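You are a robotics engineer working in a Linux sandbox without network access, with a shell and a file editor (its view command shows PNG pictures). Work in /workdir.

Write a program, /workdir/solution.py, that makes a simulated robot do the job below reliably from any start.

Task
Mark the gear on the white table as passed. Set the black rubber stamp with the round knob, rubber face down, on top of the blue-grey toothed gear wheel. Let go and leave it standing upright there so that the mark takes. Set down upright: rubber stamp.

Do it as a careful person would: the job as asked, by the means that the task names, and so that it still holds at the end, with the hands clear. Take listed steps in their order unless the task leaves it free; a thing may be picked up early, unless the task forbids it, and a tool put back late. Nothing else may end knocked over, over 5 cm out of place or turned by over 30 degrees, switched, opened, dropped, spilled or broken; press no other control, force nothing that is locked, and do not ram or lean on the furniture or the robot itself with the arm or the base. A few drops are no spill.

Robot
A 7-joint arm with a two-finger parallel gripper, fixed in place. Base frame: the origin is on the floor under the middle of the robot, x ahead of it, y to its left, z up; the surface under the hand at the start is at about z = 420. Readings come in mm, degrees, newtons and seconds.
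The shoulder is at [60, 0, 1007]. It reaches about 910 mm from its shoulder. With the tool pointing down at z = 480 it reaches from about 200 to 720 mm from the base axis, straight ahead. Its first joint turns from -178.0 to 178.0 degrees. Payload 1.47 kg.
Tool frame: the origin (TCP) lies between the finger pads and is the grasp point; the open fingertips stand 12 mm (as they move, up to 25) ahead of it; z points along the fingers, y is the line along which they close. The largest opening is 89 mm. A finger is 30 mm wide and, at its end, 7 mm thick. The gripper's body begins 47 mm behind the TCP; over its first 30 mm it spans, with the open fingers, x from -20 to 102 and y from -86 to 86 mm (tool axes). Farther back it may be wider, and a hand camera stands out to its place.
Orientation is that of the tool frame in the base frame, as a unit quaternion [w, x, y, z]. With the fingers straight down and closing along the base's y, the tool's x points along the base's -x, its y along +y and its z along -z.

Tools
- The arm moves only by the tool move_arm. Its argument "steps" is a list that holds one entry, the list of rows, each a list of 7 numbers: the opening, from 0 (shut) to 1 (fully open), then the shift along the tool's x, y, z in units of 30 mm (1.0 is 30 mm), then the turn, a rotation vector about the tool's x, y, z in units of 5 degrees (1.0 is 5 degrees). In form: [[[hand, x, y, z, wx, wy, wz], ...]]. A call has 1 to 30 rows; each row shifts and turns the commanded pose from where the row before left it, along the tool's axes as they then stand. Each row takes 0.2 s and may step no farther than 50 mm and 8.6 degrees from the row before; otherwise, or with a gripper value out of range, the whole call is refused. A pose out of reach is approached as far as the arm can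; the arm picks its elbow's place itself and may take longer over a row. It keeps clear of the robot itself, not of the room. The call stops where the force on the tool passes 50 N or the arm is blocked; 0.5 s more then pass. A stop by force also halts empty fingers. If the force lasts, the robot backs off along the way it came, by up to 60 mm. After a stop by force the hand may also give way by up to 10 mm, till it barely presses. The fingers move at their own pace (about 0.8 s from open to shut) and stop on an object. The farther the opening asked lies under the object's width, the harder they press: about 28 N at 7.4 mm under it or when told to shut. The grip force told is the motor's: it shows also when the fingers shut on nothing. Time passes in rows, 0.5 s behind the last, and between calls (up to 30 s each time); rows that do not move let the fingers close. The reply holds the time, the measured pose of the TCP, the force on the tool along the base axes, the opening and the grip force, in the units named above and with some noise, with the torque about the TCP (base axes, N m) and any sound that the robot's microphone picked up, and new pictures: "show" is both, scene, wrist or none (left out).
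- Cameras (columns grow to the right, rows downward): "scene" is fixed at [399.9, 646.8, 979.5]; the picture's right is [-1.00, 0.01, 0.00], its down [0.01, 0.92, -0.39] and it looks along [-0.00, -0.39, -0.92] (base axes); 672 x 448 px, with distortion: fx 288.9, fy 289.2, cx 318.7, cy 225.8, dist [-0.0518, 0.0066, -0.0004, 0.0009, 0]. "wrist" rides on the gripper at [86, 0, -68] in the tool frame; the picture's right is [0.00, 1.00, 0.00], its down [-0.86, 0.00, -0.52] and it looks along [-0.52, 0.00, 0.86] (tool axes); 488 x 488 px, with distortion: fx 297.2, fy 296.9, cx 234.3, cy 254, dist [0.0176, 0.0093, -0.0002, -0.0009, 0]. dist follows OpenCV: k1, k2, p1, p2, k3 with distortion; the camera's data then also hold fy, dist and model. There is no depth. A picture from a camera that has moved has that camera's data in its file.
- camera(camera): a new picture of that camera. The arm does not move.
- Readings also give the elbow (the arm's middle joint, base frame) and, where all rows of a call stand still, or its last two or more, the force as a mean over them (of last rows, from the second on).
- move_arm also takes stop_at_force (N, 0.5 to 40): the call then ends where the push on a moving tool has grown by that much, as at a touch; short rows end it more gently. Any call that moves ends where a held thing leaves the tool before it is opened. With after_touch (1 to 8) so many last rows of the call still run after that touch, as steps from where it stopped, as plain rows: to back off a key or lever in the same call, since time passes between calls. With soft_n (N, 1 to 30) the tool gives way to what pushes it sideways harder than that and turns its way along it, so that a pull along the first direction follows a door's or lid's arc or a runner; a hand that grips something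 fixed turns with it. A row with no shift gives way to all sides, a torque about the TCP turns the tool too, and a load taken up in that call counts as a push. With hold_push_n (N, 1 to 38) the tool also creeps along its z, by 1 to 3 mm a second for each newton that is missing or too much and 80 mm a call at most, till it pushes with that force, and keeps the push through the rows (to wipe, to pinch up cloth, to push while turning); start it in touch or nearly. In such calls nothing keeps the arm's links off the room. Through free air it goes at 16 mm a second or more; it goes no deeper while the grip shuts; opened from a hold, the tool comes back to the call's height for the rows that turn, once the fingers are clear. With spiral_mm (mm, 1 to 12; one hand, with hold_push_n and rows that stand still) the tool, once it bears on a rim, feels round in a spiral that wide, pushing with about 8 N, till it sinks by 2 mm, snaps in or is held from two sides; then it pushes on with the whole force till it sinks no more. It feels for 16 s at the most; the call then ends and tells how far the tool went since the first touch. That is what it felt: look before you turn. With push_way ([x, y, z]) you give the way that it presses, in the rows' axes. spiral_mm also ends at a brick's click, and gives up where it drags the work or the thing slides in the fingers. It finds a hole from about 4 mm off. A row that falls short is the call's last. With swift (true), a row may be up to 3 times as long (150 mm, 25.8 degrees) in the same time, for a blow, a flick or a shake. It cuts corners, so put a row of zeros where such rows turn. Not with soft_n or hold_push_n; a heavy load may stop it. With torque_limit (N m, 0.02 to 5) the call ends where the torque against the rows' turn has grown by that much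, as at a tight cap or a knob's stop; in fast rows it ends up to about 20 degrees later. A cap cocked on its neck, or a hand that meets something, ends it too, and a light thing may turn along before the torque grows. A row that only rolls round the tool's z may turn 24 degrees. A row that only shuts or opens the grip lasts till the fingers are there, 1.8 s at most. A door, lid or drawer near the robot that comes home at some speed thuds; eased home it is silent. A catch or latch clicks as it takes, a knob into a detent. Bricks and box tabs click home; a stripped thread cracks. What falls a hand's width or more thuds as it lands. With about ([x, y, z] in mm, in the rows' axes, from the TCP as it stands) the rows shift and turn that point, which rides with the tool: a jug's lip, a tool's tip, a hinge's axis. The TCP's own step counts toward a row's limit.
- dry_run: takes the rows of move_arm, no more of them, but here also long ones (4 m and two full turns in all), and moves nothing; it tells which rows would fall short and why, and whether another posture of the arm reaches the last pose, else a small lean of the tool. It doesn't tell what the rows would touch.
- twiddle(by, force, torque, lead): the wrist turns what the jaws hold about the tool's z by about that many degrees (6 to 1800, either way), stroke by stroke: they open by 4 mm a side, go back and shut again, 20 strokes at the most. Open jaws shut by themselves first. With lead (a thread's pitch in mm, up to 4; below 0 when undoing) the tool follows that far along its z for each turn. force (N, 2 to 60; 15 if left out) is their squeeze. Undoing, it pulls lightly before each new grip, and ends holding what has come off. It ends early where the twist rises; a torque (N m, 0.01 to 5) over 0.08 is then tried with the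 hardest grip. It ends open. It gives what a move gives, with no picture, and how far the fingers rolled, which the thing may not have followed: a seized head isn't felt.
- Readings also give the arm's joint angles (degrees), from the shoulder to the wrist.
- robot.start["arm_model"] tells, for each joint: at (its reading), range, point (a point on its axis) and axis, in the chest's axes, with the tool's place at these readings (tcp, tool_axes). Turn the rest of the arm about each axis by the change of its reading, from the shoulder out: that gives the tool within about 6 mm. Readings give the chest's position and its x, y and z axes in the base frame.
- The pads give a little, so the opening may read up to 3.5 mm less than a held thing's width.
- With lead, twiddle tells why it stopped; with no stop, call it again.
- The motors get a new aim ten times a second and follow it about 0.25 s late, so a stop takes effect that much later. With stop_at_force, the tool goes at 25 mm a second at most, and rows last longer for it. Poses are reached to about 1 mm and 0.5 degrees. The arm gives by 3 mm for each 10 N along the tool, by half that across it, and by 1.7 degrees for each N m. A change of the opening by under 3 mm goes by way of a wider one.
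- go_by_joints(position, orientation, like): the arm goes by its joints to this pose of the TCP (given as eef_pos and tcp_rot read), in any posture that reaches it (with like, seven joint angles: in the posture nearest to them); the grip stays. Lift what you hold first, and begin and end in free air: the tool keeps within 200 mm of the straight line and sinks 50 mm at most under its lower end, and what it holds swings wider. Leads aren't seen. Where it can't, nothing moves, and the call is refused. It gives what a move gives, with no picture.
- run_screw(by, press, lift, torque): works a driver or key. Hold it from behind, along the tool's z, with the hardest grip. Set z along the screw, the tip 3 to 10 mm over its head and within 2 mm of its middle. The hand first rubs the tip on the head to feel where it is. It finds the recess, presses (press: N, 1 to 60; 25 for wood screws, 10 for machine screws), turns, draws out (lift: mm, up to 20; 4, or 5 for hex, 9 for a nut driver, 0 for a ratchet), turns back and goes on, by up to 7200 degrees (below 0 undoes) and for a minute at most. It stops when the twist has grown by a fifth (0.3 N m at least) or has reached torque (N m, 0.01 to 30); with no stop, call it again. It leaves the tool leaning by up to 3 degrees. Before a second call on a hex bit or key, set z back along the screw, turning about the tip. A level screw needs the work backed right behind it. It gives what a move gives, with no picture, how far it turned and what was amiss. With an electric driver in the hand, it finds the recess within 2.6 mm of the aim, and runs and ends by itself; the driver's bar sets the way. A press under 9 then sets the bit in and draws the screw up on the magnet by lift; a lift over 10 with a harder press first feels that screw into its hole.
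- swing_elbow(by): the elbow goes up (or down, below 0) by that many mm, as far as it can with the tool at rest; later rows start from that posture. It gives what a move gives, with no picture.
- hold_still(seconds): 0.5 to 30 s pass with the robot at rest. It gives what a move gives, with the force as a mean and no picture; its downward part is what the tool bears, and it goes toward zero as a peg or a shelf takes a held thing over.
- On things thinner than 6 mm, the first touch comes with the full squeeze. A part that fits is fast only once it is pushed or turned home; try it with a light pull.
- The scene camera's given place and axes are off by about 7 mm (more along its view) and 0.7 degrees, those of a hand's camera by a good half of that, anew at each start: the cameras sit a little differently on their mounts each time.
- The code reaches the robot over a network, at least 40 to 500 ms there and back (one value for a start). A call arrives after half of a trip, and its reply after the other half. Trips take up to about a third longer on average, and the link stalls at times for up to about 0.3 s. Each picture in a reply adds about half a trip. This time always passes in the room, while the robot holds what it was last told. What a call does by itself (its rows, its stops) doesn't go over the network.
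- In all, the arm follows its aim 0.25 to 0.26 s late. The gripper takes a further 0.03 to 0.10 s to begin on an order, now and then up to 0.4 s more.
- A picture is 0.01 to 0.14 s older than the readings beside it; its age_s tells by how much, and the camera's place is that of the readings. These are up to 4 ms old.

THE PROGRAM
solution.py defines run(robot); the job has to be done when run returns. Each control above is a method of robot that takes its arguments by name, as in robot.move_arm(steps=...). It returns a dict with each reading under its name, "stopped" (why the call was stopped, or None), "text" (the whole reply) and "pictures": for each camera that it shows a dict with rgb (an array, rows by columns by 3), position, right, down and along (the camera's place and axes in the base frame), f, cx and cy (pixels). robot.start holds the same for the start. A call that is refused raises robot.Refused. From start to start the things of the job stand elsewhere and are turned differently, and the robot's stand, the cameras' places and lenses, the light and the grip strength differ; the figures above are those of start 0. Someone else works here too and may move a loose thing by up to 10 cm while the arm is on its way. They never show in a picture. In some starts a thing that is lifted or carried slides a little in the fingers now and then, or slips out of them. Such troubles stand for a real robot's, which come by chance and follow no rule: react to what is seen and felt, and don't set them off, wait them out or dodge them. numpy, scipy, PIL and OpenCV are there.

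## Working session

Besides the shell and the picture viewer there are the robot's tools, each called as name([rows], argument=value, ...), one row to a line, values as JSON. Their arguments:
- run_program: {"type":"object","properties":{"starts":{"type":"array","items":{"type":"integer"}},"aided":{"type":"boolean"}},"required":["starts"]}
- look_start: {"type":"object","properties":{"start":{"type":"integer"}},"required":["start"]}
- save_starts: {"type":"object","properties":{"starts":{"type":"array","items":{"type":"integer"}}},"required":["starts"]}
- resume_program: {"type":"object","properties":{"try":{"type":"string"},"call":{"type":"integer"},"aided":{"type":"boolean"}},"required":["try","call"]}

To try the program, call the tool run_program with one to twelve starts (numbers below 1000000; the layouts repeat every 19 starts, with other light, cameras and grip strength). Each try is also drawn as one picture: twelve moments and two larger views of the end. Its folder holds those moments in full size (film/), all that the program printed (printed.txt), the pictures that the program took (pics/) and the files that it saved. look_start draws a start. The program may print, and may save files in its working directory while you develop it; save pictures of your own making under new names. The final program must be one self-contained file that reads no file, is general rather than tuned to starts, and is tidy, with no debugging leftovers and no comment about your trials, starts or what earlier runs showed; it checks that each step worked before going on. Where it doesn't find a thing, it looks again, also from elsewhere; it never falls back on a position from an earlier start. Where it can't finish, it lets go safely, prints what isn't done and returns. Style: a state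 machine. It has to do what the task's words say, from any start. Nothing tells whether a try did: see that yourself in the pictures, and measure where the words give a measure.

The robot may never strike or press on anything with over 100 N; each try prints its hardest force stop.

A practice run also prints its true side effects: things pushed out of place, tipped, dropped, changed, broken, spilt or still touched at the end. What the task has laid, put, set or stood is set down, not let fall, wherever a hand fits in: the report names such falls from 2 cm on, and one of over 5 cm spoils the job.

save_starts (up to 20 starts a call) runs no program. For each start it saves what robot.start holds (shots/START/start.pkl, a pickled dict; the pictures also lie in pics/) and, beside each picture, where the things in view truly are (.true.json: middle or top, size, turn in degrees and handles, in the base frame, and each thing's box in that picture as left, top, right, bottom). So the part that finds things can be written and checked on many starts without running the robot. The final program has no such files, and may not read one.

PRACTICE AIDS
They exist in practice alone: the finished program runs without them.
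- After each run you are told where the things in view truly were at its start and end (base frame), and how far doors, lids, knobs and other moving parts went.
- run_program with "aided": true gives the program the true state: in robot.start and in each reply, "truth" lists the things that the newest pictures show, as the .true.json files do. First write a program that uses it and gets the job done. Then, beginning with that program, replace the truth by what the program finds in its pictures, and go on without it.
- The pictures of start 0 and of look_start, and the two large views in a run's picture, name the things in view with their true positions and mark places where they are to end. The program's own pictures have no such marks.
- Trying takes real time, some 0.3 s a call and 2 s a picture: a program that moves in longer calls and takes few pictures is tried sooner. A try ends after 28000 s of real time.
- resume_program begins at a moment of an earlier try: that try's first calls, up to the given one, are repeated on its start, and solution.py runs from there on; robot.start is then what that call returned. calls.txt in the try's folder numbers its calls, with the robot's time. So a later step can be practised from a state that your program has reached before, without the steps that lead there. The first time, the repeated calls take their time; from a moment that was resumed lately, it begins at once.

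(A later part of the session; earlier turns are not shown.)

View /workdir/runs/002_start4/film.png

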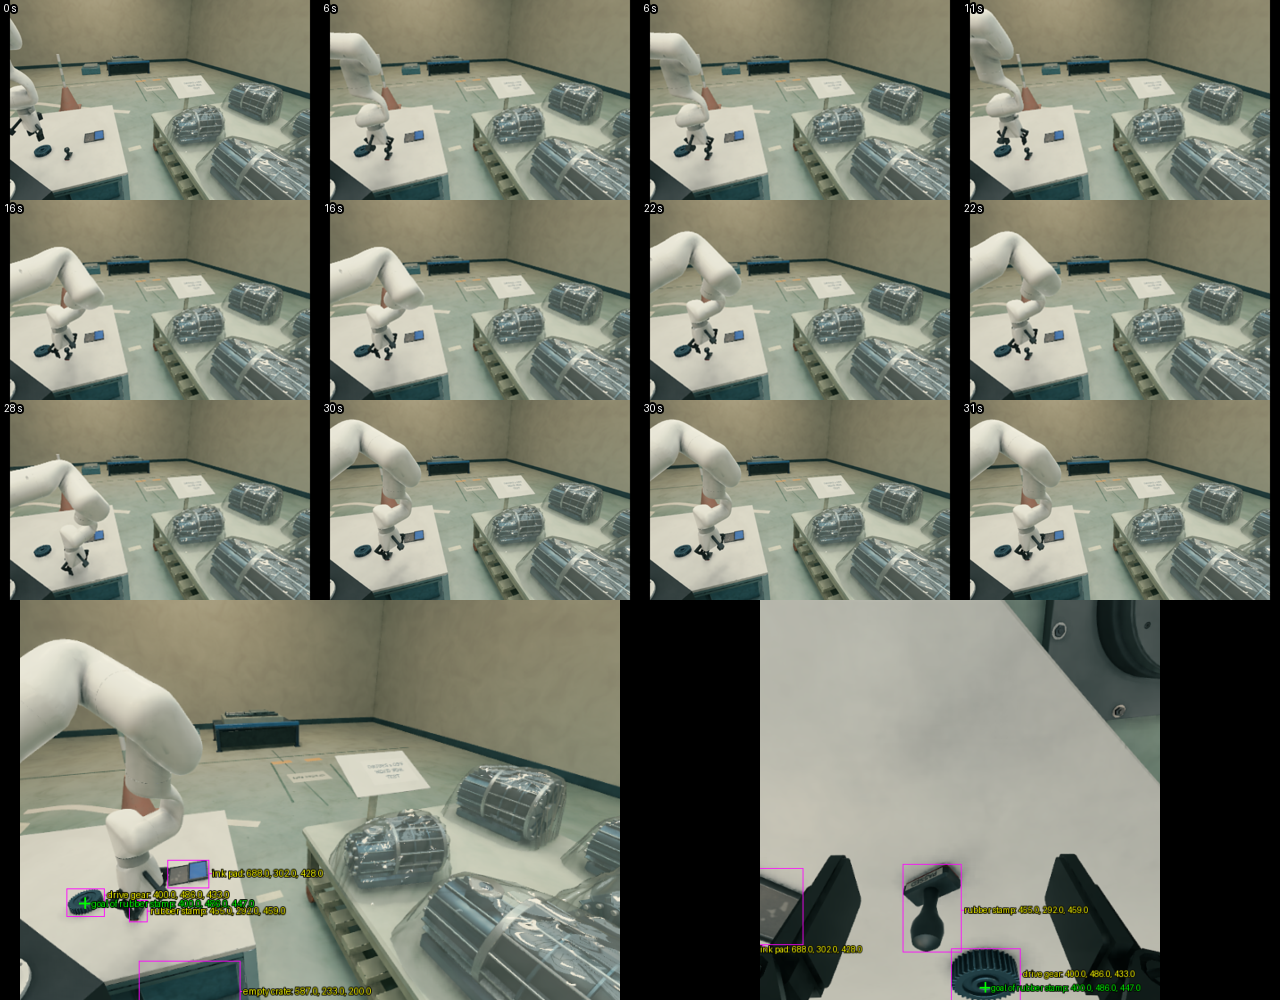

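```bash
cd /workdir; cat > dev/mont.py <<'E'
import sys,cv2,numpy as np
out=sys.argv[1]; cols=int(sys.argv[2]); fs=sys.argv[3:]
ims=[]
for f in fs:
    im=cv2.imread(f); h=488; im=cv2.resize(im,(int(im.shape[1]*h/im.shape[0]),h))
    im=(255*(im/255.)**0.75).astype(np.uint8)
    cv2.putText(im,f.replace('runs/','').replace('/pics','')[:-4],(5,15),0,0.45,(0,0,255),1); ims.append(im)
rows=[np.hstack(ims[k:k+cols]) for k in range(0,len(ims),cols)]
W=max(r.shape[1] for r in rows)
cv2.imwrite(out,np.vstack([np.pad(r,((0,0),(0,W-r.shape[1]),(0,0))) for r in rows]))
E
python3 dev/mont.py dev/m.png 4 runs/002_start4/pics/0{03,04,06,07,11,12,14,15}_wrist.png
```

```text
(no output)
```

View /workdir/dev/m.png

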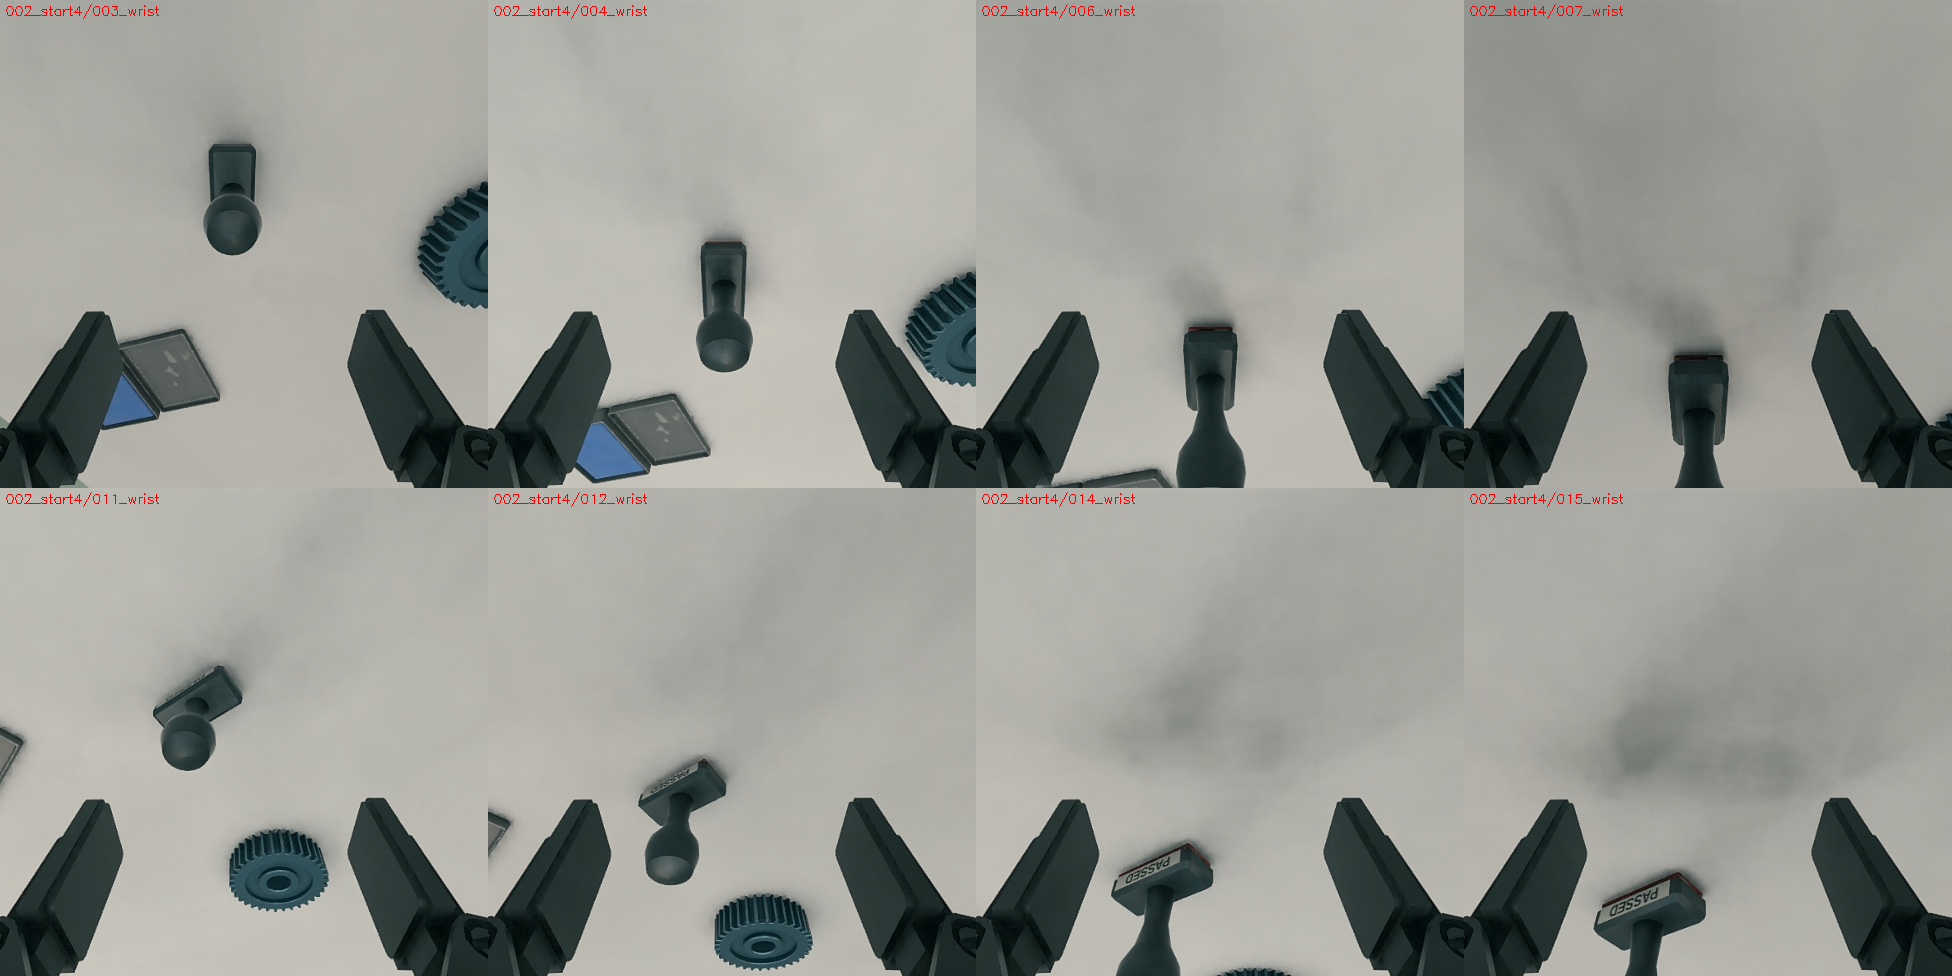

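```bash
cd /workdir; cat > solution.py <<'E'
import numpy as np, pickle
from scipy.spatial.transform import Rotation as Rot
def quat2R(q): return Rot.from_quat([q[1],q[2],q[3],q[0]]).as_matrix()
DOWN=np.diag([-1.,1,-1])
def down(yaw): return Rot.from_euler('z',yaw,degrees=True).as_matrix()@DOWN
def wrap(a): return (a+180)%360-180
def az(p): return np.degrees(np.arctan2(p[1],p[0]))
class A:
    def __init__(s,robot):
        s.r=robot; s.g=1; s.log=[]; s.take(robot.start,'start')
    def take(s,r,tag):
        s.last=r; s.p=np.array(r['eef_pos']); s.R=quat2R(r['tcp_rot']); r['tag']=tag; s.log.append(r)
        s.yaw=np.degrees(np.arctan2(-s.R[0,1],s.R[1,1]))
    def go(s,p,yaw=None,g=None,step=35,show='none',tag='',**kw):
        p=np.array(p,float); g=s.g if g is None else g
        d=0 if yaw is None else wrap(yaw-s.yaw)
        j7=s.last['joint angles'][6]+wrap(az(p)-az(s.p))
        if abs(j7-d)>175: d-=360*np.sign(d)
        tilt=Rot.from_matrix(down(s.yaw).T@s.R).as_rotvec()
        n=int(max(1,np.ceil(np.linalg.norm(p-s.p)/step),np.ceil(abs(d)/8)))
        rows=[];Rc=s.R
        for i in range(1,n+1):
            Rn=down(s.yaw+d*i/n)@Rot.from_rotvec(tilt*(1-i/n)).as_matrix()
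            rows.append([float(x) for x in [g,*(Rc.T@(p-s.p)/n/30),*(Rot.from_matrix(Rc.T@Rn).as_rotvec(degrees=True)/5)]])
            Rc=Rn
        for k in range(0,n,30): r=s.r.move_arm(steps=[rows[k:k+30]],show=show if k+30>=n else 'none',**kw)
        s.g=g; s.take(r,tag)
        extra=[l for l in r['text'].split('\n') if l.split(':')[0] not in('clock','eef_pos','tcp_rot','contact_force','ft_torque','grip_width','gripper_force','joint angles','elbow','chest position','chest axes') and not l.startswith('joints allow')]
        print(tag,r['clock'],'goal',p.round(1),'err',(s.p-p).round(1),'F',r['contact_force'],'w',r['grip_width'],r['gripper_force'],'q',np.round(r['joint angles']).astype(int),r['stopped'],extra)
        return r
    def T(s,n):
        for r in s.log[::-1]:
            for t in r.get('truth',[]):
                if t['name']==n: return t
def pick(yaw,p,sym=180):
    return min((yaw+k*sym for k in range(-4,5)),key=lambda y:abs(y-(az(p)-180)))
def run(robot):
    a=A(robot)
    ge=np.array(a.T('drive gear')['centre'])
    a.go([*a.p[:2],660],tag='up')
    sg=np.sign(a.last['joint angles'][6])
    for rel,d,z in((100,0,640),(100,40,540),(20,30,520),(-60,-30,500)):
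        y=az(ge)-180-sg*rel; u=-down(y)[:2,0]
        a.go([*(ge[:2]+u*d),z],y,show='wrist',tag='gear')
    a.go([*a.p[:2],600],tag='up')
    st=np.array(a.T('rubber stamp')['centre'])
    yaw=pick(a.T('rubber stamp')['yaw']+90,st)
    u=-down(yaw)[:2,0]
    a.go([*(st[:2]),600],yaw,show='wrist',tag='stamp')
    st=np.array(a.T('rubber stamp')['centre'])
    yaw=pick(a.T('rubber stamp')['yaw']+90,st)
    a.go([*(st[:2]),540],yaw,show='wrist',tag='stamp')
    a.go([*(st[:2]),482],yaw,show='wrist',tag='at',step=20)
    a.go(a.p,yaw,g=0,show='wrist',tag='close')
    a.go([*st[:2],482+40],yaw,show='wrist',tag='lift',step=10)
    ge=np.array(a.T('drive gear')['centre'])
    y2=yaw+wrap(az(ge)-az(st)); u=-down(y2)[:2,0]
    a.go([*(ge[:2]+u*50),522],y2,show='wrist',tag='carry',step=20)
    ge=np.array(a.T('drive gear')['centre'])
    a.go([*(ge[:2]),522],y2,show='wrist',tag='over',step=20)
    if a.last['grip_width']>10:
        a.go([*(ge[:2]),500],y2,show='wrist',tag='lower',step=2,stop_at_force=3)
    a.go(a.p,y2,g=1,show='wrist',tag='open')
    a.go([*a.p[:2],600],y2,show='both',tag='clear',step=20)
    for r in a.log:
        t=[t for t in r.get('truth',[]) if t['name']=='rubber stamp']
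        if t: print(r['tag'],r['eef_pos'],t[0]['centre'],t[0]['yaw'],t[0]['tilt'])
    pickle.dump(a.log,open('log.pkl','wb'))
E
```

```text
(no output)
```

run_program(starts=[0,1,5,16], aided=true)

```text
start 0: the program ran to its end; ended at 36 s after 15 calls; force stops 0; side effects: none; picture: runs/003_start0/film.png
truly, at the start (base frame, mm): rubber stamp middle [570.0, 151.0, 459.0], turned 155.0 degrees; drive gear middle [204.0, 651.0, 433.0], turned 159.0 degrees; ink pad middle [637.0, 467.0, 428.0], turned 45.0 degrees
truly, at the end (base frame, mm): rubber stamp middle [543.0, 185.0, 459.0], turned 176.0 degrees; drive gear middle [204.0, 651.0, 433.0], turned 159.0 degrees
 0.2 q [ 79 104 -16  22  20  55  45] None ['out of reach, approached as far as the arm can: row 9 (row 9: the arm is stretched; short by 5.0 mm and 6.0 degrees)']
up 12.6 goal [227.7 650.9 600. ] err [2.3 0.6 2. ] F [0.7, 0.8, -0.2] w 89.1 0.0 q [ 84  77 -16  58  21  48  39] None []
stamp 17.7 goal [570. 151. 600.] err [-2.  1.  0.] F [-0.3, -0.1, -0.9] w 89.1 0.1 q [ 20  53  -3 107   7  20 -53] None []
stamp 18.9 goal [570. 151. 540.] err [ 0.2 -0.5 -2.5] F [-0.2, -1.0, 0.7] w 89.1 0.0 q [ 19  64  -2 100   7  16 -54] None []
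at 21.0 goal [570. 151. 482.] err [-1.6 -1.8 -0.7] F [-0.9, 0.7, 0.3] w 89.1 0.1 q [ 18  73  -2  93   6  14 -53] None []
close 23.2 goal [568.4 149.2 481.3] err [1.3 0.2 1.4] F [1.4, 0.6, 1.9] w 31.0 27.6 q [ 19  73  -2  93   6  14 -53] None []
lift 24.7 goal [570. 151. 522.] err [-0.8  0.7 -1.2] F [0.5, 0.5, -1.1] w 31.0 27.7 q [ 19  66  -2  98   6  16 -52] None []
carry 26.9 goal [231.1 609.  522. ] err [ 262.6 -359.6   -0.5] F [-1.4, 1.4, 0.7] w 0.0 23.0 q [ 31  64  -1 106   5  11 -52] stopped in row 8: the held thing left the tool; the commanded pose is now the measured one ['stopped in row 8: the held thing left the tool; the commanded pose is now the measured one']
over 32.6 goal [204. 651. 522.] err [ 0.9  0.  -1.7] F [-0.3, 0.4, 0.3] w 0.0 23.2 q [ 76  91   3  42  -4  47 -44] None []
open 34.0 goal [204.9 651.  520.3] err [ 0.2 -0.2 -0.4] F [1.3, -0.2, -0.1] w 88.6 0.1 q [ 76  90   3  45  -4  45 -44] None []
clear 35.9 goal [205.1 650.8 600. ] err [-0.2  0.6  2. ] F [0.3, 0.4, 0.1] w 88.6 0.1 q [ 75  74   4  62  -5  44 -43] None []
start [435.9, 272.0, 636.4] [570.0, 151.0, 459.0] 155.0 0
up [434.4, 272.1, 659.5] [570.0, 151.0, 459.0] 155.0 0
gear [204.2, 651.9, 642.6] [570.0, 151.0, 459.0] 155.0 0
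gear [247.1, 644.8, 540.2] [570.0, 151.0, 459.0] 155.0 0
gear [203.7, 619.9, 518.1] [570.0, 151.0, 459.0] 155.0 0
gear [227.7, 650.9, 502.9] [570.0, 151.0, 459.0] 155.0 0
up [230.0, 651.5, 602.0] [570.0, 151.0, 459.0] 155.0 0
stamp [568.0, 152.0, 600.0] [570.0, 151.0, 459.0] 155.0 0
stamp [570.2, 150.5, 537.5] [570.0, 151.0, 459.0] 155.0 0
at [568.4, 149.2, 481.3] [570.0, 151.0, 459.0] 155.0 0
close [569.7, 149.4, 482.7] [571.0, 151.0, 459.0] 155.0 0
lift [569.2, 151.7, 520.8] [570.0, 153.0, 497.0] 155.0 0
carry [493.7, 249.4, 521.5] [543.0, 185.0, 459.0] 176.0 0
over [204.9, 651.0, 520.3] [543.0, 185.0, 459.0] 176.0 0
open [205.1, 650.8, 519.9] [543.0, 185.0, 459.0] 176.0 0
clear [204.9, 651.4, 602.0] [543.0, 185.0, 459.0] 176.0 0

start 1: the program ran to its end; ended at 33 s after 16 calls; force stops 0; side effects: none; picture: runs/003_start1/film.png
truly, at the start (base frame, mm): rubber stamp middle [417.0, -141.0, 459.0], turned 66.0 degrees; drive gear middle [674.0, 17.0, 433.0], turned 13.0 degrees; ink pad middle [550.0, -184.0, 428.0], turned 0.0 degrees
truly, at the end (base frame, mm): rubber stamp middle [676.0, 17.0, 485.0], turned 86.0 degrees; drive gear middle [674.0, 17.0, 433.0], turned 13.0 degrees; ink pad middle [550.0, -184.0, 428.0], turned 0.0 degrees
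 [ 417. -141.  600.] err [ 1.  -2.8 -1.1] F [0.4, 1.0, -0.4] w 89.0 0.0 q [-26  42   0 138 -23  -1  21] None []
stamp 17.9 goal [ 417. -141.  540.] err [ 1.5 -0.3 -1.7] F [-0.4, 0.5, 1.5] w 89.0 0.2 q [-23  55  -2 131 -22  -6  21] None []
at 19.3 goal [ 417. -141.  482.] err [-1.3  1.   2.1] F [-0.1, -0.8, -0.1] w 89.0 0.0 q [-21  66  -4 124 -20 -10  21] None []
close 20.5 goal [ 415.7 -140.   484.1] err [0.2 0.6 0.6] F [0.2, -0.9, -0.6] w 31.4 22.2 q [-22  65  -4 124 -21  -9  21] None []
lift 22.1 goal [ 417. -141.  522.] err [-0.9  0.1  0.2] F [0.1, 0.3, 0.3] w 31.4 25.5 q [-23  58  -3 129 -21  -7  21] None []
carry 25.7 goal [624.1  20.4 522. ] err [1.9 0.1 1.5] F [-0.5, -0.2, 0.1] w 31.4 25.8 q [ -7  70   9  88 -22  23  20] None []
over 27.1 goal [674.  17. 522.] err [-1.2 -0.7 -1.4] F [-0.4, 0.5, 0.3] w 31.4 26.0 q [ -7  77  11  73 -20  32  16] None []
lower 29.6 goal [674.  17. 500.] err [ 0.5  0.1 10.7] F [0.2, -0.2, 0.7] w 31.4 25.8 q [ -7  80  10  70 -20  32  16] stopped in row 8: the force on the tool changed by as much as was asked; the commanded pose now lies on the row's line, as far along as the tool got ["stopped in row 8: the force on the tool changed by as much as was asked; the commanded pose now lies on the row's line, as far along as the tool got"]
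open 31.1 goal [674.5  17.1 510.7] err [-0.1  0.  -0.2] F [-0.1, 0.6, 0.1] w 89.1 0.1 q [ -7  80  10  70 -20  32  16] None []
clear 33.0 goal [674.4  17.1 600. ] err [-0.9  0.9 -0.8] F [-0.1, 0.2, -0.1] w 89.1 0.0 q [ -8  64  12  83 -19  34  17] None []
start [251.1, -322.7, 680.7] [417.0, -141.0, 459.0] 66.0 0
up [250.9, -322.6, 660.7] [417.0, -141.0, 459.0] 66.0 0
gear [673.0, 17.6, 639.7] [417.0, -141.0, 459.0] 66.0 0
gear [678.0, 56.4, 538.9] [417.0, -141.0, 459.0] 66.0 0
gear [649.2, 26.6, 520.6] [417.0, -141.0, 459.0] 66.0 0
gear [688.4, 43.9, 500.2] [417.0, -141.0, 459.0] 66.0 0
up [687.3, 43.6, 598.6] [417.0, -141.0, 459.0] 66.0 0
stamp [418.0, -143.8, 598.9] [417.0, -141.0, 459.0] 66.0 0
stamp [418.5, -141.3, 538.3] [417.0, -141.0, 459.0] 66.0 0
at [415.7, -140.0, 484.1] [417.0, -141.0, 459.0] 66.0 0
close [415.9, -139.4, 484.7] [417.0, -140.0, 459.0] 65.0 0
lift [416.1, -140.9, 522.2] [417.0, -142.0, 497.0] 65.0 0
carry [626.0, 20.5, 523.5] [628.0, 20.0, 498.0] 85.0 0
over [672.8, 16.3, 520.6] [674.0, 16.0, 495.0] 86.0 0
lower [674.5, 17.1, 510.7] [676.0, 17.0, 485.0] 86.0 0
open [674.4, 17.1, 510.5] [676.0, 17.0, 485.0] 86.0 0
clear [673.5, 18.0, 599.2] [676.0, 17.0, 485.0] 86.0 0

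start 5: the program ran to its end; ended at 39 s after 16 calls; force stops 0; side effects: none; picture: runs/003_start5/film.png
truly, at the start (base frame, mm): rubber stamp middle [387.0, 190.0, 459.0], turned 68.0 degrees; drive gear middle [115.0, 438.0, 433.0], turned -37.0 degrees
truly, at the end (base frame, mm): rubber stamp middle [116.0, 439.0, 485.0], turned 117.0 degrees; drive gear middle [115.0, 438.0, 433.0], turned -37.0 degrees
 []
stamp 15.8 goal [387. 190. 600.] err [ 1.7 -0.2  0.3] F [0.1, 0.2, 0.4] w 88.7 0.1 q [  2  45  16 132 -71  12 107] None []
stamp 17.5 goal [387. 190. 540.] err [-1.4  0.1  1.6] F [-0.6, 0.5, 0.0] w 88.7 0.1 q [ 10  56   9 123 -84   7 121] None []
at 19.5 goal [387. 190. 482.] err [0.4 0.8 0.4] F [-0.5, 0.6, 0.3] w 88.7 0.0 q [ 13  68   6 113 -92   5 128] None []
close 21.1 goal [387.4 190.8 482.4] err [ 0.7  0.  -0.6] F [-0.6, 0.5, 0.3] w 31.0 11.0 q [ 13  68   6 112 -92   5 129] None []
lift 23.5 goal [387. 190. 522.] err [ 1.1 -2.2 -0.6] F [-0.5, -0.1, -0.4] w 31.0 27.1 q [ 11  60   7 120 -87   6 123] None []
carry 28.8 goal [ 70.5 415.2 522. ] err [-1.8 -0.8  1.1] F [-0.4, 0.1, -0.6] w 31.0 27.2 q [ 49  68  29 115 -90  27 123] None []
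over 30.7 goal [115. 438. 522.] err [ 0.4  0.5 -1.8] F [-0.9, 0.3, -1.5] w 31.0 27.3 q [ 45  69  29 110 -83  27 112] None []
lower 33.8 goal [115. 438. 500.] err [0.2 0.7 7.8] F [0.9, 0.6, -0.3] w 31.0 27.7 q [ 46  71  28 108 -84  27 112] stopped in row 9: the force on the tool changed by as much as was asked; the commanded pose now lies on the row's line, as far along as the tool got ["stopped in row 9: the force on the tool changed by as much as was asked; the commanded pose now lies on the row's line, as far along as the tool got"]
open 36.0 goal [115.2 438.7 507.8] err [-0.2  0.8  0.2] F [0.3, 0.2, 0.4] w 89.1 0.2 q [ 46  71  28 108 -85  26 113] None []
clear 38.5 goal [115.  439.5 600. ] err [ 0.3 -1.7 -1.4] F [-1.0, -0.1, 0.0] w 89.1 0.1 q [ 40  57  35 120 -76  30 107] None []
start [374.0, 39.3, 674.9] [387.0, 190.0, 459.0] 68.0 0
up [374.5, 39.3, 659.7] [387.0, 190.0, 459.0] 68.0 0
gear [272.9, 193.3, 651.8] [387.0, 190.0, 459.0] 68.0 0
gear [273.0, 192.9, 651.7] [387.0, 190.0, 459.0] 68.0 0
gear [273.1, 192.9, 651.7] [387.0, 190.0, 459.0] 68.0 0
gear [272.3, 193.2, 650.7] [387.0, 190.0, 459.0] 68.0 0
up [273.3, 193.5, 601.1] [387.0, 190.0, 459.0] 68.0 0
stamp [388.7, 189.8, 600.3] [387.0, 190.0, 459.0] 68.0 0
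stamp [385.6, 190.1, 541.6] [387.0, 190.0, 459.0] 68.0 0
at [387.4, 190.8, 482.4] [387.0, 190.0, 459.0] 68.0 0
close [388.1, 190.8, 481.8] [388.0, 191.0, 459.0] 68.0 0
lift [388.1, 187.8, 521.4] [388.0, 188.0, 498.0] 68.0 0
carry [68.7, 414.4, 523.1] [69.0, 414.0, 500.0] 117.0 0
over [115.4, 438.5, 520.2] [115.0, 439.0, 498.0] 117.0 0
lower [115.2, 438.7, 507.8] [116.0, 439.0, 485.0] 117.0 0
open [115.0, 439.5, 508.0] [116.0, 439.0, 485.0] 117.0 0
clear [115.3, 437.8, 598.6] [116.0, 439.0, 485.0] 117.0 0

start 16: the program ran to its end; ended at 29 s after 15 calls; force stops 0; side effects: none; picture: runs/003_start16/film.png
truly, at the start (base frame, mm): rubber stamp middle [713.0, 154.0, 459.0], turned -75.0 degrees; drive gear middle [284.0, 366.0, 433.0], turned -87.0 degrees; ink pad middle [742.0, 319.0, 428.0], turned 45.0 degrees
truly, at the end (base frame, mm): rubber stamp middle [640.0, 197.0, 459.0], turned -67.0 degrees; drive gear middle [336.0, 403.0, 433.0], turned -82.0 degrees; ink pad middle [742.0, 319.0, 428.0], turned 45.0 degrees
  8  51] None []
stamp 16.0 goal [713. 154. 600.] err [ 1.9 -4.8 -2.8] F [0.4, 0.3, -1.1] w 88.6 0.1 q [13 76  0 58  0 46 -2] None []
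stamp 17.4 goal [713. 154. 540.] err [-2.8  1.7  0.9] F [-0.3, 0.4, 0.6] w 88.6 0.0 q [14 86  0 49  0 45 -2] None []
at 18.7 goal [713. 154. 482.] err [-0.3  0.  18.4] F [0.8, -0.1, 0.9] w 88.6 0.0 q [ 13 102   0  26   0  52  -2] None ['out of reach, approached as far as the arm can: row 3 (row 3: the arm is stretched; short by 17.0 mm and 0.0 degrees)']
close 20.2 goal [712.7 154.  500.4] err [0.7 0.6 1.7] F [0.5, -0.2, 3.1] w 31.8 27.6 q [ 13 104   0  22   0  54  -2] None []
lift 21.5 goal [713. 154. 522.] err [ 0.6  1.8 -1.3] F [-0.2, 0.1, 0.2] w 31.8 27.4 q [13 93  0 39  0 48 -2] None []
carry 23.6 goal [305.9 363.1 522. ] err [ 313.  -159.6    0.4] F [0.8, 0.4, -0.4] w 0.2 22.7 q [19 73  1 80 -2 26 -3] stopped in row 7: the held thing left the tool; the commanded pose is now the measured one ['stopped in row 7: the held thing left the tool; the commanded pose is now the measured one']
over 24.5 goal [336. 403. 522.] err [ 284.7 -200.9    0.5] F [0.3, 0.3, 1.3] w 0.2 23.1 q [19 74  1 80 -2 26 -3] stopped in row 2: the held thing left the tool; the commanded pose is now the measured one ['stopped in row 2: the held thing left the tool; the commanded pose is now the measured one']
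open 26.1 goal [620.7 202.1 522.5] err [-0.1 -0.2 -0.2] F [0.5, -0.2, 0.2] w 88.3 0.0 q [ 15  74   6  79 -12  28 -26] None []
clear 28.4 goal [620.6 201.9 600. ] err [-1.6 -1.6 -1.8] F [0.5, 0.1, 0.9] w 88.3 0.1 q [ 14  61   7  89 -12  30 -26] None []
start [481.0, 113.2, 726.4] [713.0, 154.0, 459.0] -75.0 0
up [482.1, 112.8, 660.9] [713.0, 154.0, 459.0] -75.0 0
gear [282.2, 365.6, 638.9] [713.0, 154.0, 459.0] -75.0 0
gear [322.0, 346.7, 540.9] [713.0, 154.0, 459.0] -75.0 0
gear [272.8, 340.6, 518.8] [713.0, 154.0, 459.0] -75.0 0
gear [314.9, 360.5, 499.0] [713.0, 154.0, 459.0] -75.0 0
up [312.6, 361.2, 600.3] [713.0, 154.0, 459.0] -75.0 0
stamp [714.9, 149.2, 597.2] [713.0, 154.0, 459.0] -75.0 0
stamp [710.2, 155.7, 540.9] [713.0, 154.0, 459.0] -75.0 0
at [712.7, 154.0, 500.4] [713.0, 154.0, 459.0] -75.0 0
close [713.4, 154.6, 502.1] [713.0, 154.0, 459.0] -75.0 0
lift [713.6, 155.8, 520.7] [712.0, 155.0, 478.0] -75.0 0
carry [618.9, 203.5, 522.4] [633.0, 204.0, 459.0] -69.0 0
over [620.7, 202.1, 522.5] [637.0, 202.0, 459.0] -69.0 0
open [620.6, 201.9, 522.3] [640.0, 197.0, 459.0] -67.0 0
clear [619.0, 200.3, 598.2] [640.0, 197.0, 459.0] -67.0 0
```

```bash
cd /workdir; for s in 0 5 16; do head -9 runs/003_start$s/printed.txt | cut -c1-420; echo; done; ls runs/003_start1/pics/*.png; python3 dev/mont.py dev/m.png 4 $(ls runs/003_start1/pics/*wrist.png | tail -n +2)
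```

```text
up 0.9 goal [435.9 272.  660. ] err [-1.5  0.1 -0.5] F [0.5, -0.4, 0.1] w 89.1 0.0 q [  29   36    6  127  -11   17 -136] None []
gear 4.2 goal [204. 651. 640.] err [0.2 0.9 2.6] F [0.4, 0.4, 0.2] w 89.1 0.0 q [ 74  68   5  66  -7  47 -92] None []
gear 5.9 goal [243.7 645.8 540. ] err [ 3.4 -1.   0.2] F [-0.1, 0.8, 0.2] w 89.1 0.0 q [ 71  87   5  47  -8  46 -96] None []
gear 8.6 goal [205.4 621.  520. ] err [-1.7 -1.1 -1.9] F [0.2, 0.4, 0.5] w 89.1 0.0 q [ 82  82  -8  63  13  36 -22] None []
gear 11.1 goal [233.3 657.5 500. ] err [-5.6 -6.6  2.9] F [0.3, 0.1, -0.7] w 89.1 0.2 q [ 79 104 -16  22  20  55  45] None ['out of reach, approached as far as the arm can: row 9 (row 9: the arm is stretched; short by 5.0 mm and 6.0 degrees)']
up 12.6 goal [227.7 650.9 600. ] err [2.3 0.6 2. ] F [0.7, 0.8, -0.2] w 89.1 0.0 q [ 84  77 -16  58  21  48  39] None []
stamp 17.7 goal [570. 151. 600.] err [-2.  1.  0.] F [-0.3, -0.1, -0.9] w 89.1 0.1 q [ 20  53  -3 107   7  20 -53] None []
stamp 18.9 goal [570. 151. 540.] err [ 0.2 -0.5 -2.5] F [-0.2, -1.0, 0.7] w 89.1 0.0 q [ 19  64  -2 100   7  16 -54] None []
at 21.0 goal [570. 151. 482.] err [-1.6 -1.8 -0.7] F [-0.9, 0.7, 0.3] w 89.1 0.1 q [ 18  73  -2  93   6  14 -53] None []

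up 1.1 goal [374.   39.3 660. ] err [ 0.5  0.  -0.3] F [0.8, 1.0, -0.4] w 88.7 0.1 q [ -20   28   14  150  -66    7 -122] None []
gear 3.4 goal [115. 438. 640.] err [ 157.9 -244.7   11.8] F [-0.4, 0.1, 0.1] w 88.7 0.0 q [ 12  29  14 151 -85   7 -69] None ["out of reach, approached as far as the arm can: row 6 (row 6: the arm would meet the robot's body; short by 22.0 mm and 0.0 degrees)"]
gear 4.9 goal [154.9 434.7 540. ] err [ 118.1 -241.8  111.7] F [-1.1, -0.4, -0.8] w 88.7 0.1 q [ 12  29  14 151 -85   7 -69] None ["out of reach, approached as far as the arm can: row 1 (row 1: the arm would meet the robot's body; short by 32.0 mm and 0.0 degrees)"]
gear 6.4 goal [117.8 408.1 520. ] err [ 155.3 -215.2  131.7] F [-0.8, 0.5, 0.4] w 88.7 0.1 q [ 12  29  14 151 -85   7 -69] None ["out of reach, approached as far as the arm can: row 1 (row 1: the arm would meet the robot's body; short by 26.0 mm and 8.0 degrees)"]
gear 7.8 goal [143.9 445.9 500. ] err [ 128.4 -252.7  150.7] F [0.0, -0.8, -0.1] w 88.7 0.0 q [ 12  30  14 151 -86   7 -68] None ["out of reach, approached as far as the arm can: row 1 (row 1: the arm would meet the robot's body; short by 15.0 mm and 7.0 degrees)"]
up 9.5 goal [272.3 193.2 600. ] err [1.  0.3 1.1] F [-0.4, 0.6, -0.7] w 88.7 0.1 q [  13   42   13  141 -107    9  -48] None []
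stamp 15.8 goal [387. 190. 600.] err [ 1.7 -0.2  0.3] F [0.1, 0.2, 0.4] w 88.7 0.1 q [  2  45  16 132 -71  12 107] None []
stamp 17.5 goal [387. 190. 540.] err [-1.4  0.1  1.6] F [-0.6, 0.5, 0.0] w 88.7 0.1 q [ 10  56   9 123 -84   7 121] None []
at 19.5 goal [387. 190. 482.] err [0.4 0.8 0.4] F [-0.5, 0.6, 0.3] w 88.7 0.0 q [ 13  68   6 113 -92   5 128] None []

up 1.0 goal [481.  113.2 660. ] err [ 1.1 -0.4  0.9] F [-0.4, 0.4, 1.6] w 88.6 0.0 q [ -18   39   27  129  -49   22 -130] None []
gear 3.7 goal [284. 366. 640.] err [-1.8 -0.4 -1.1] F [-0.4, -0.3, -0.4] w 88.6 0.0 q [ 32  41  20 130 -49  18 -57] None []
gear 5.4 goal [319.4 347.3 540. ] err [ 2.6 -0.6  0.9] F [-0.6, 0.3, -0.5] w 88.6 0.1 q [ 36  58   8 118 -57   8 -55] None []
gear 8.4 goal [274.8 337.4 520. ] err [-2.   3.2 -1.2] F [1.3, 0.3, 0.9] w 88.6 0.0 q [ 55  59  -2 125 -23  -4   5] None []
gear 11.2 goal [313.7 361.9 500. ] err [ 1.2 -1.4 -1. ] F [0.7, -0.5, 0.6] w 88.6 0.1 q [ 57  64   0 115  15   0  50] None []
up 12.7 goal [314.9 360.5 600. ] err [-2.3  0.7  0.3] F [0.7, -0.4, -0.4] w 88.6 0.1 q [ 61  45  -3 127  16   8  51] None []
stamp 16.0 goal [713. 154. 600.] err [ 1.9 -4.8 -2.8] F [0.4, 0.3, -1.1] w 88.6 0.1 q [13 76  0 58  0 46 -2] None []
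stamp 17.4 goal [713. 154. 540.] err [-2.8  1.7  0.9] F [-0.3, 0.4, 0.6] w 88.6 0.0 q [14 86  0 49  0 45 -2] None []
at 18.7 goal [713. 154. 482.] err [-0.3  0.  18.4] F [0.8, -0.1, 0.9] w 88.6 0.0 q [ 13 102   0  26   0  52  -2] None ['out of reach, approached as far as the arm can: row 3 (row 3: the arm is stretched; short by 17.0 mm and 0.0 degrees)']

runs/003_start1/pics/000_scene.png
runs/003_start1/pics/000_wrist.png
runs/003_start1/pics/002_wrist.png
runs/003_start1/pics/003_wrist.png
runs/003_start1/pics/005_wrist.png
runs/003_start1/pics/006_wrist.png
runs/003_start1/pics/009_wrist.png
runs/003_start1/pics/010_wrist.png
runs/003_start1/pics/012_wrist.png
runs/003_start1/pics/013_wrist.png
runs/003_start1/pics/014_wrist.png
runs/003_start1/pics/015_wrist.png
runs/003_start1/pics/017_wrist.png
runs/003_start1/pics/018_wrist.png
runs/003_start1/pics/019_wrist.png
runs/003_start1/pics/021_scene.png
runs/003_start1/pics/021_wrist.png
```

View /workdir/dev/m.png

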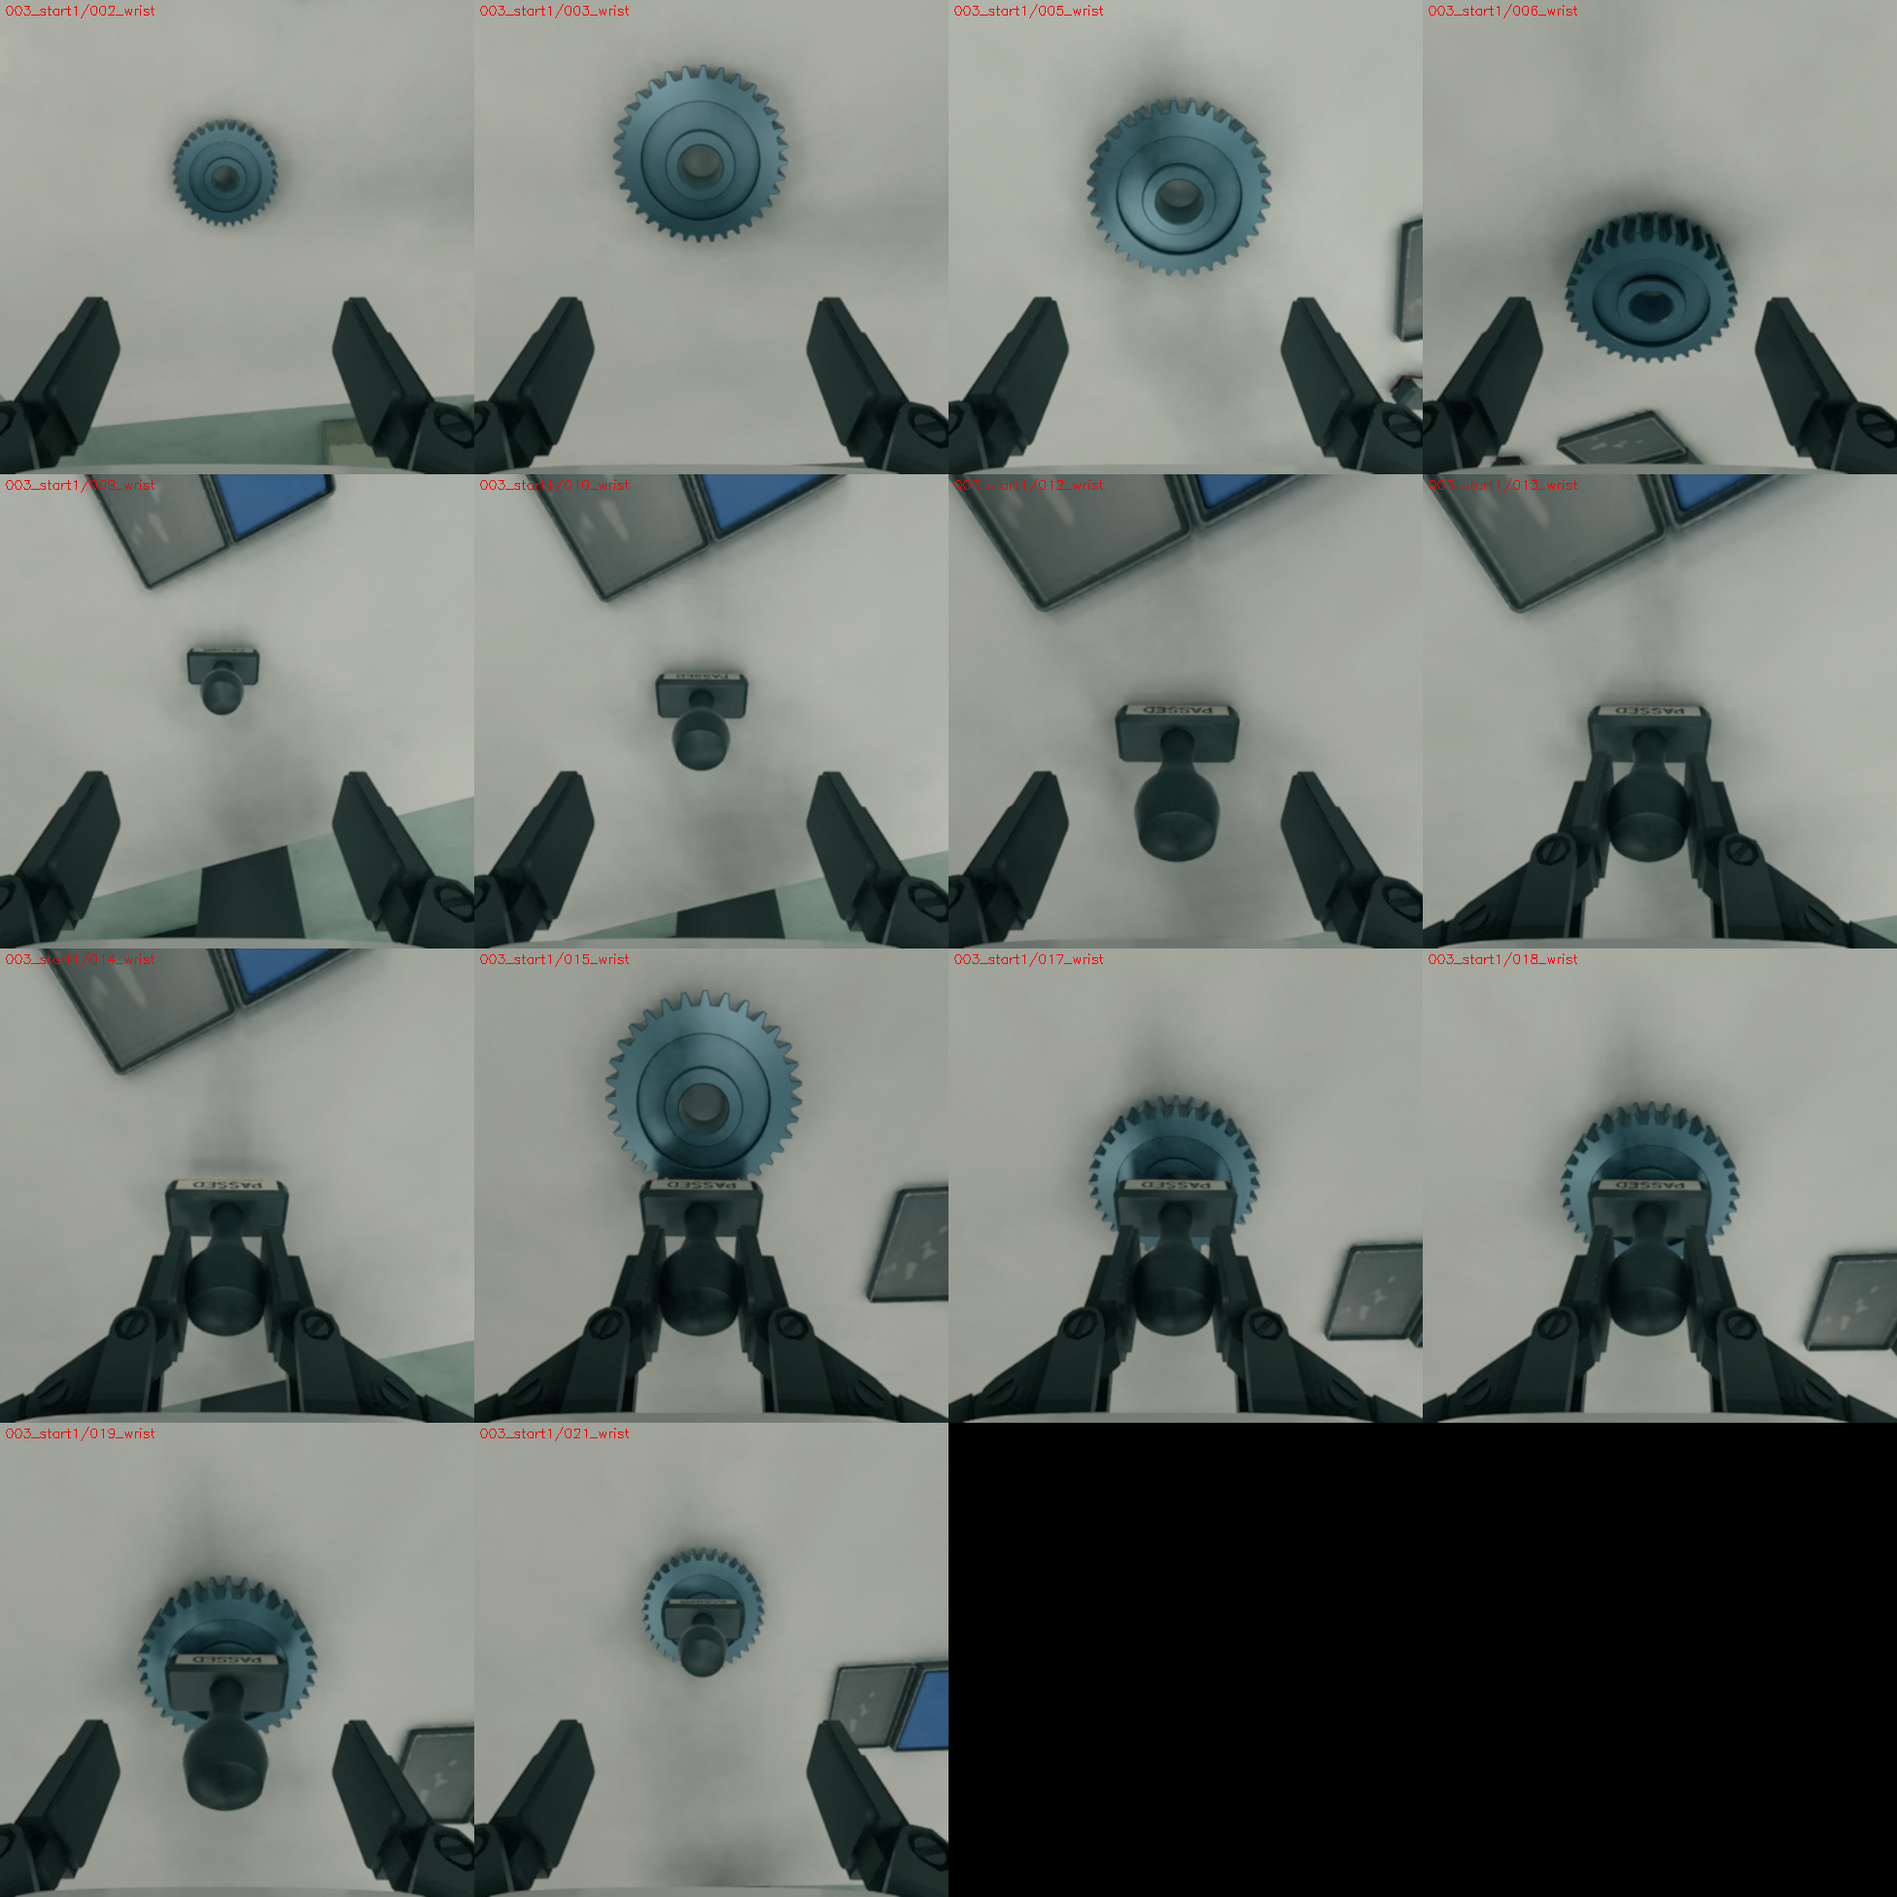

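```bash
cd /workdir; cat > solution.py <<'E'
import numpy as np, pickle
from scipy.spatial.transform import Rotation as Rot
def wrap(a): return (a+180)%360-180
def azimuth(p): return np.degrees(np.arctan2(p[1],p[0]))
def rz(a): return Rot.from_euler('z',a,degrees=True).as_matrix()
FLIP=np.diag([1.,-1,-1])
def attitude(heading,lean=0): return rz(heading)@Rot.from_euler('y',-lean,degrees=True).as_matrix()@FLIP
def split(R):
    x,y,z,w=Rot.from_matrix(R@FLIP).as_quat()
    h=np.degrees(2*np.arctan2(z,w))
    return h,Rot.from_matrix(rz(-h)@R@FLIP).as_rotvec(degrees=True)
class A:
    def __init__(s,robot):
        s.r=robot; s.g=1; s.log=[]; s.take(robot.start,'start'); s.cp,s.cR=s.p,s.R
    def take(s,r,tag):
        q=r['tcp_rot']
        s.last=r; s.p=np.array(r['eef_pos']); s.R=Rot.from_quat([*q[1:],q[0]]).as_matrix(); r['tag']=tag; s.log.append(r)
    def rows(s,p,R,g,step):
        p0,R0=s.cp,s.cR
        a0=azimuth(p0); da=wrap(azimuth(p)-a0); r0,r1=np.hypot(*p0[:2]),np.hypot(*p[:2])
        (h0,t0),(h1,t1)=split(R0),split(R)
        j7=s.last['joint angles'][6]
        u0=wrap(h0-a0+j7)-j7; u1=wrap(h1-a0-da)
        L=np.linalg.norm([np.radians(da)*max(r0,r1),r1-r0,p[2]-p0[2]])
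        n=int(max(1,np.ceil(L/step),np.ceil(np.hypot(u1-u0+da,np.linalg.norm(t1-t0))/8)))
        rows=[]
        for f in np.arange(1,n+1)/n:
            pn=rz(a0+f*da)@[r0+f*(r1-r0),0,s.cp[2]+f*(p[2]-s.cp[2])]
            Rn=rz(a0+f*da+u0+f*(u1-u0))@Rot.from_rotvec(t0+f*(t1-t0),degrees=True).as_matrix()@FLIP
            rows.append([float(x) for x in [g,*(R0.T@(pn-p0)/30),*(Rot.from_matrix(R0.T@Rn).as_rotvec(degrees=True)/5)]])
            p0,R0=pn,Rn
        return rows
    def go(s,p,R=None,g=None,step=35,show='none',tag='',**kw):
        p=np.array(p,float); g=s.g if g is None else g; R=s.cR if R is None else R
        rows=s.rows(p,R,g,step); n=len(rows)
        for k in range(0,n,30):
            r=s.r.move_arm(steps=[rows[k:k+30]],show=show if k+30>=n else 'none',**kw)
            if r['stopped'] or 'out of reach' in r['text']: break
        s.g=g; s.take(r,tag)
        ok=not(r['stopped'] or 'out of reach' in r['text'])
        s.cp,s.cR=(p,R) if ok else (s.p,s.R)
        extra=[l for l in r['text'].split('\n') if l.split(':')[0] not in('clock','eef_pos','tcp_rot','contact_force','ft_torque','grip_width','gripper_force','joint angles','elbow','chest position','chest axes') and not l.startswith('joints allow')]
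        T={t['name']:t for t in r['truth']}; t=T.get('rubber stamp'); ge=T.get('drive gear')
        print(tag,r['clock'],'goal',p.round(0),'err',(s.p-p).round(1),round(np.degrees(Rot.from_matrix(s.R.T@R).magnitude()),1),'w',r['grip_width'],r['gripper_force'],'q',np.round(r['joint angles']).astype(int),
              'ST',t and ((np.array(t['centre'])-s.p).round(1),t['centre'][2],t['yaw'],t['tilt']),'G',ge and ge['centre'],[e[:130] for e in extra],file=LOG)
        return ok
    def T(s,n):
        for r in s.log[::-1]:
            for t in r.get('truth',[]):
                if t['name']==n: return t
def run(robot):
    global LOG
    LOG=open('trace.txt','w')
    a=A(robot)
    for att in range(4):
        ge=np.array(a.T('drive gear')['centre']); st=np.array(a.T('rubber stamp')['centre'])
        if a.T('rubber stamp')['tilt']>20: print('TOPPLED'); a.go([*st[:2],600],attitude(azimuth(st),0),show='both'); break
        lean=float(np.clip((max(np.hypot(*st[:2]),np.hypot(*ge[:2]))-660)/4,0,30))
        at=lambda p: attitude(azimuth(p),lean)
        a.go([*st[:2],620],at(st),show='wrist',tag='stamp')
        st=np.array(a.T('rubber stamp')['centre'])
        a.go([*st[:2],st[2]+75],at(st),show='wrist',tag='stamp')
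        st=np.array(a.T('rubber stamp')['centre'])
        a.go([*st[:2],st[2]+23],at(st),show='wrist',tag='at',step=20)
        a.go(a.cp,g=0,tag='close')
        ok=a.go([*st[:2],527],show='wrist',tag='lift',step=12)
        ge=np.array(a.T('drive gear')['centre']); u=ge[:2]/np.hypot(*ge[:2])
        ok=ok and a.go([*(ge[:2]-u*45),527],at(ge),show='wrist',tag='carry',step=16)
        ge=np.array(a.T('drive gear')['centre'])
        ok=ok and a.go([*(ge[:2]),527],at(ge),show='wrist',tag='over',step=16)
        if ok and a.last['grip_width']>10:
            a.go([*(ge[:2]),498],tag='lower',step=2,stop_at_force=3)
            a.go(a.cp,g=1,show='wrist',tag='open')
            a.go([*a.cp[:2],560],tag='clear',step=20)
            a.go([*(a.cp[:2]-u*50),560],show='both',tag='check',step=20)
            print('placed',att); break
        print('lost',a.last['stopped'],a.last['clock'])
        a.go(a.cp,g=1,tag='open'); a.go([*a.cp[:2],620],tag='up',show='both')
    LOG.close()
    pickle.dump(a.log,open('log.pkl','wb'))
E
```

```text
(no output)
```

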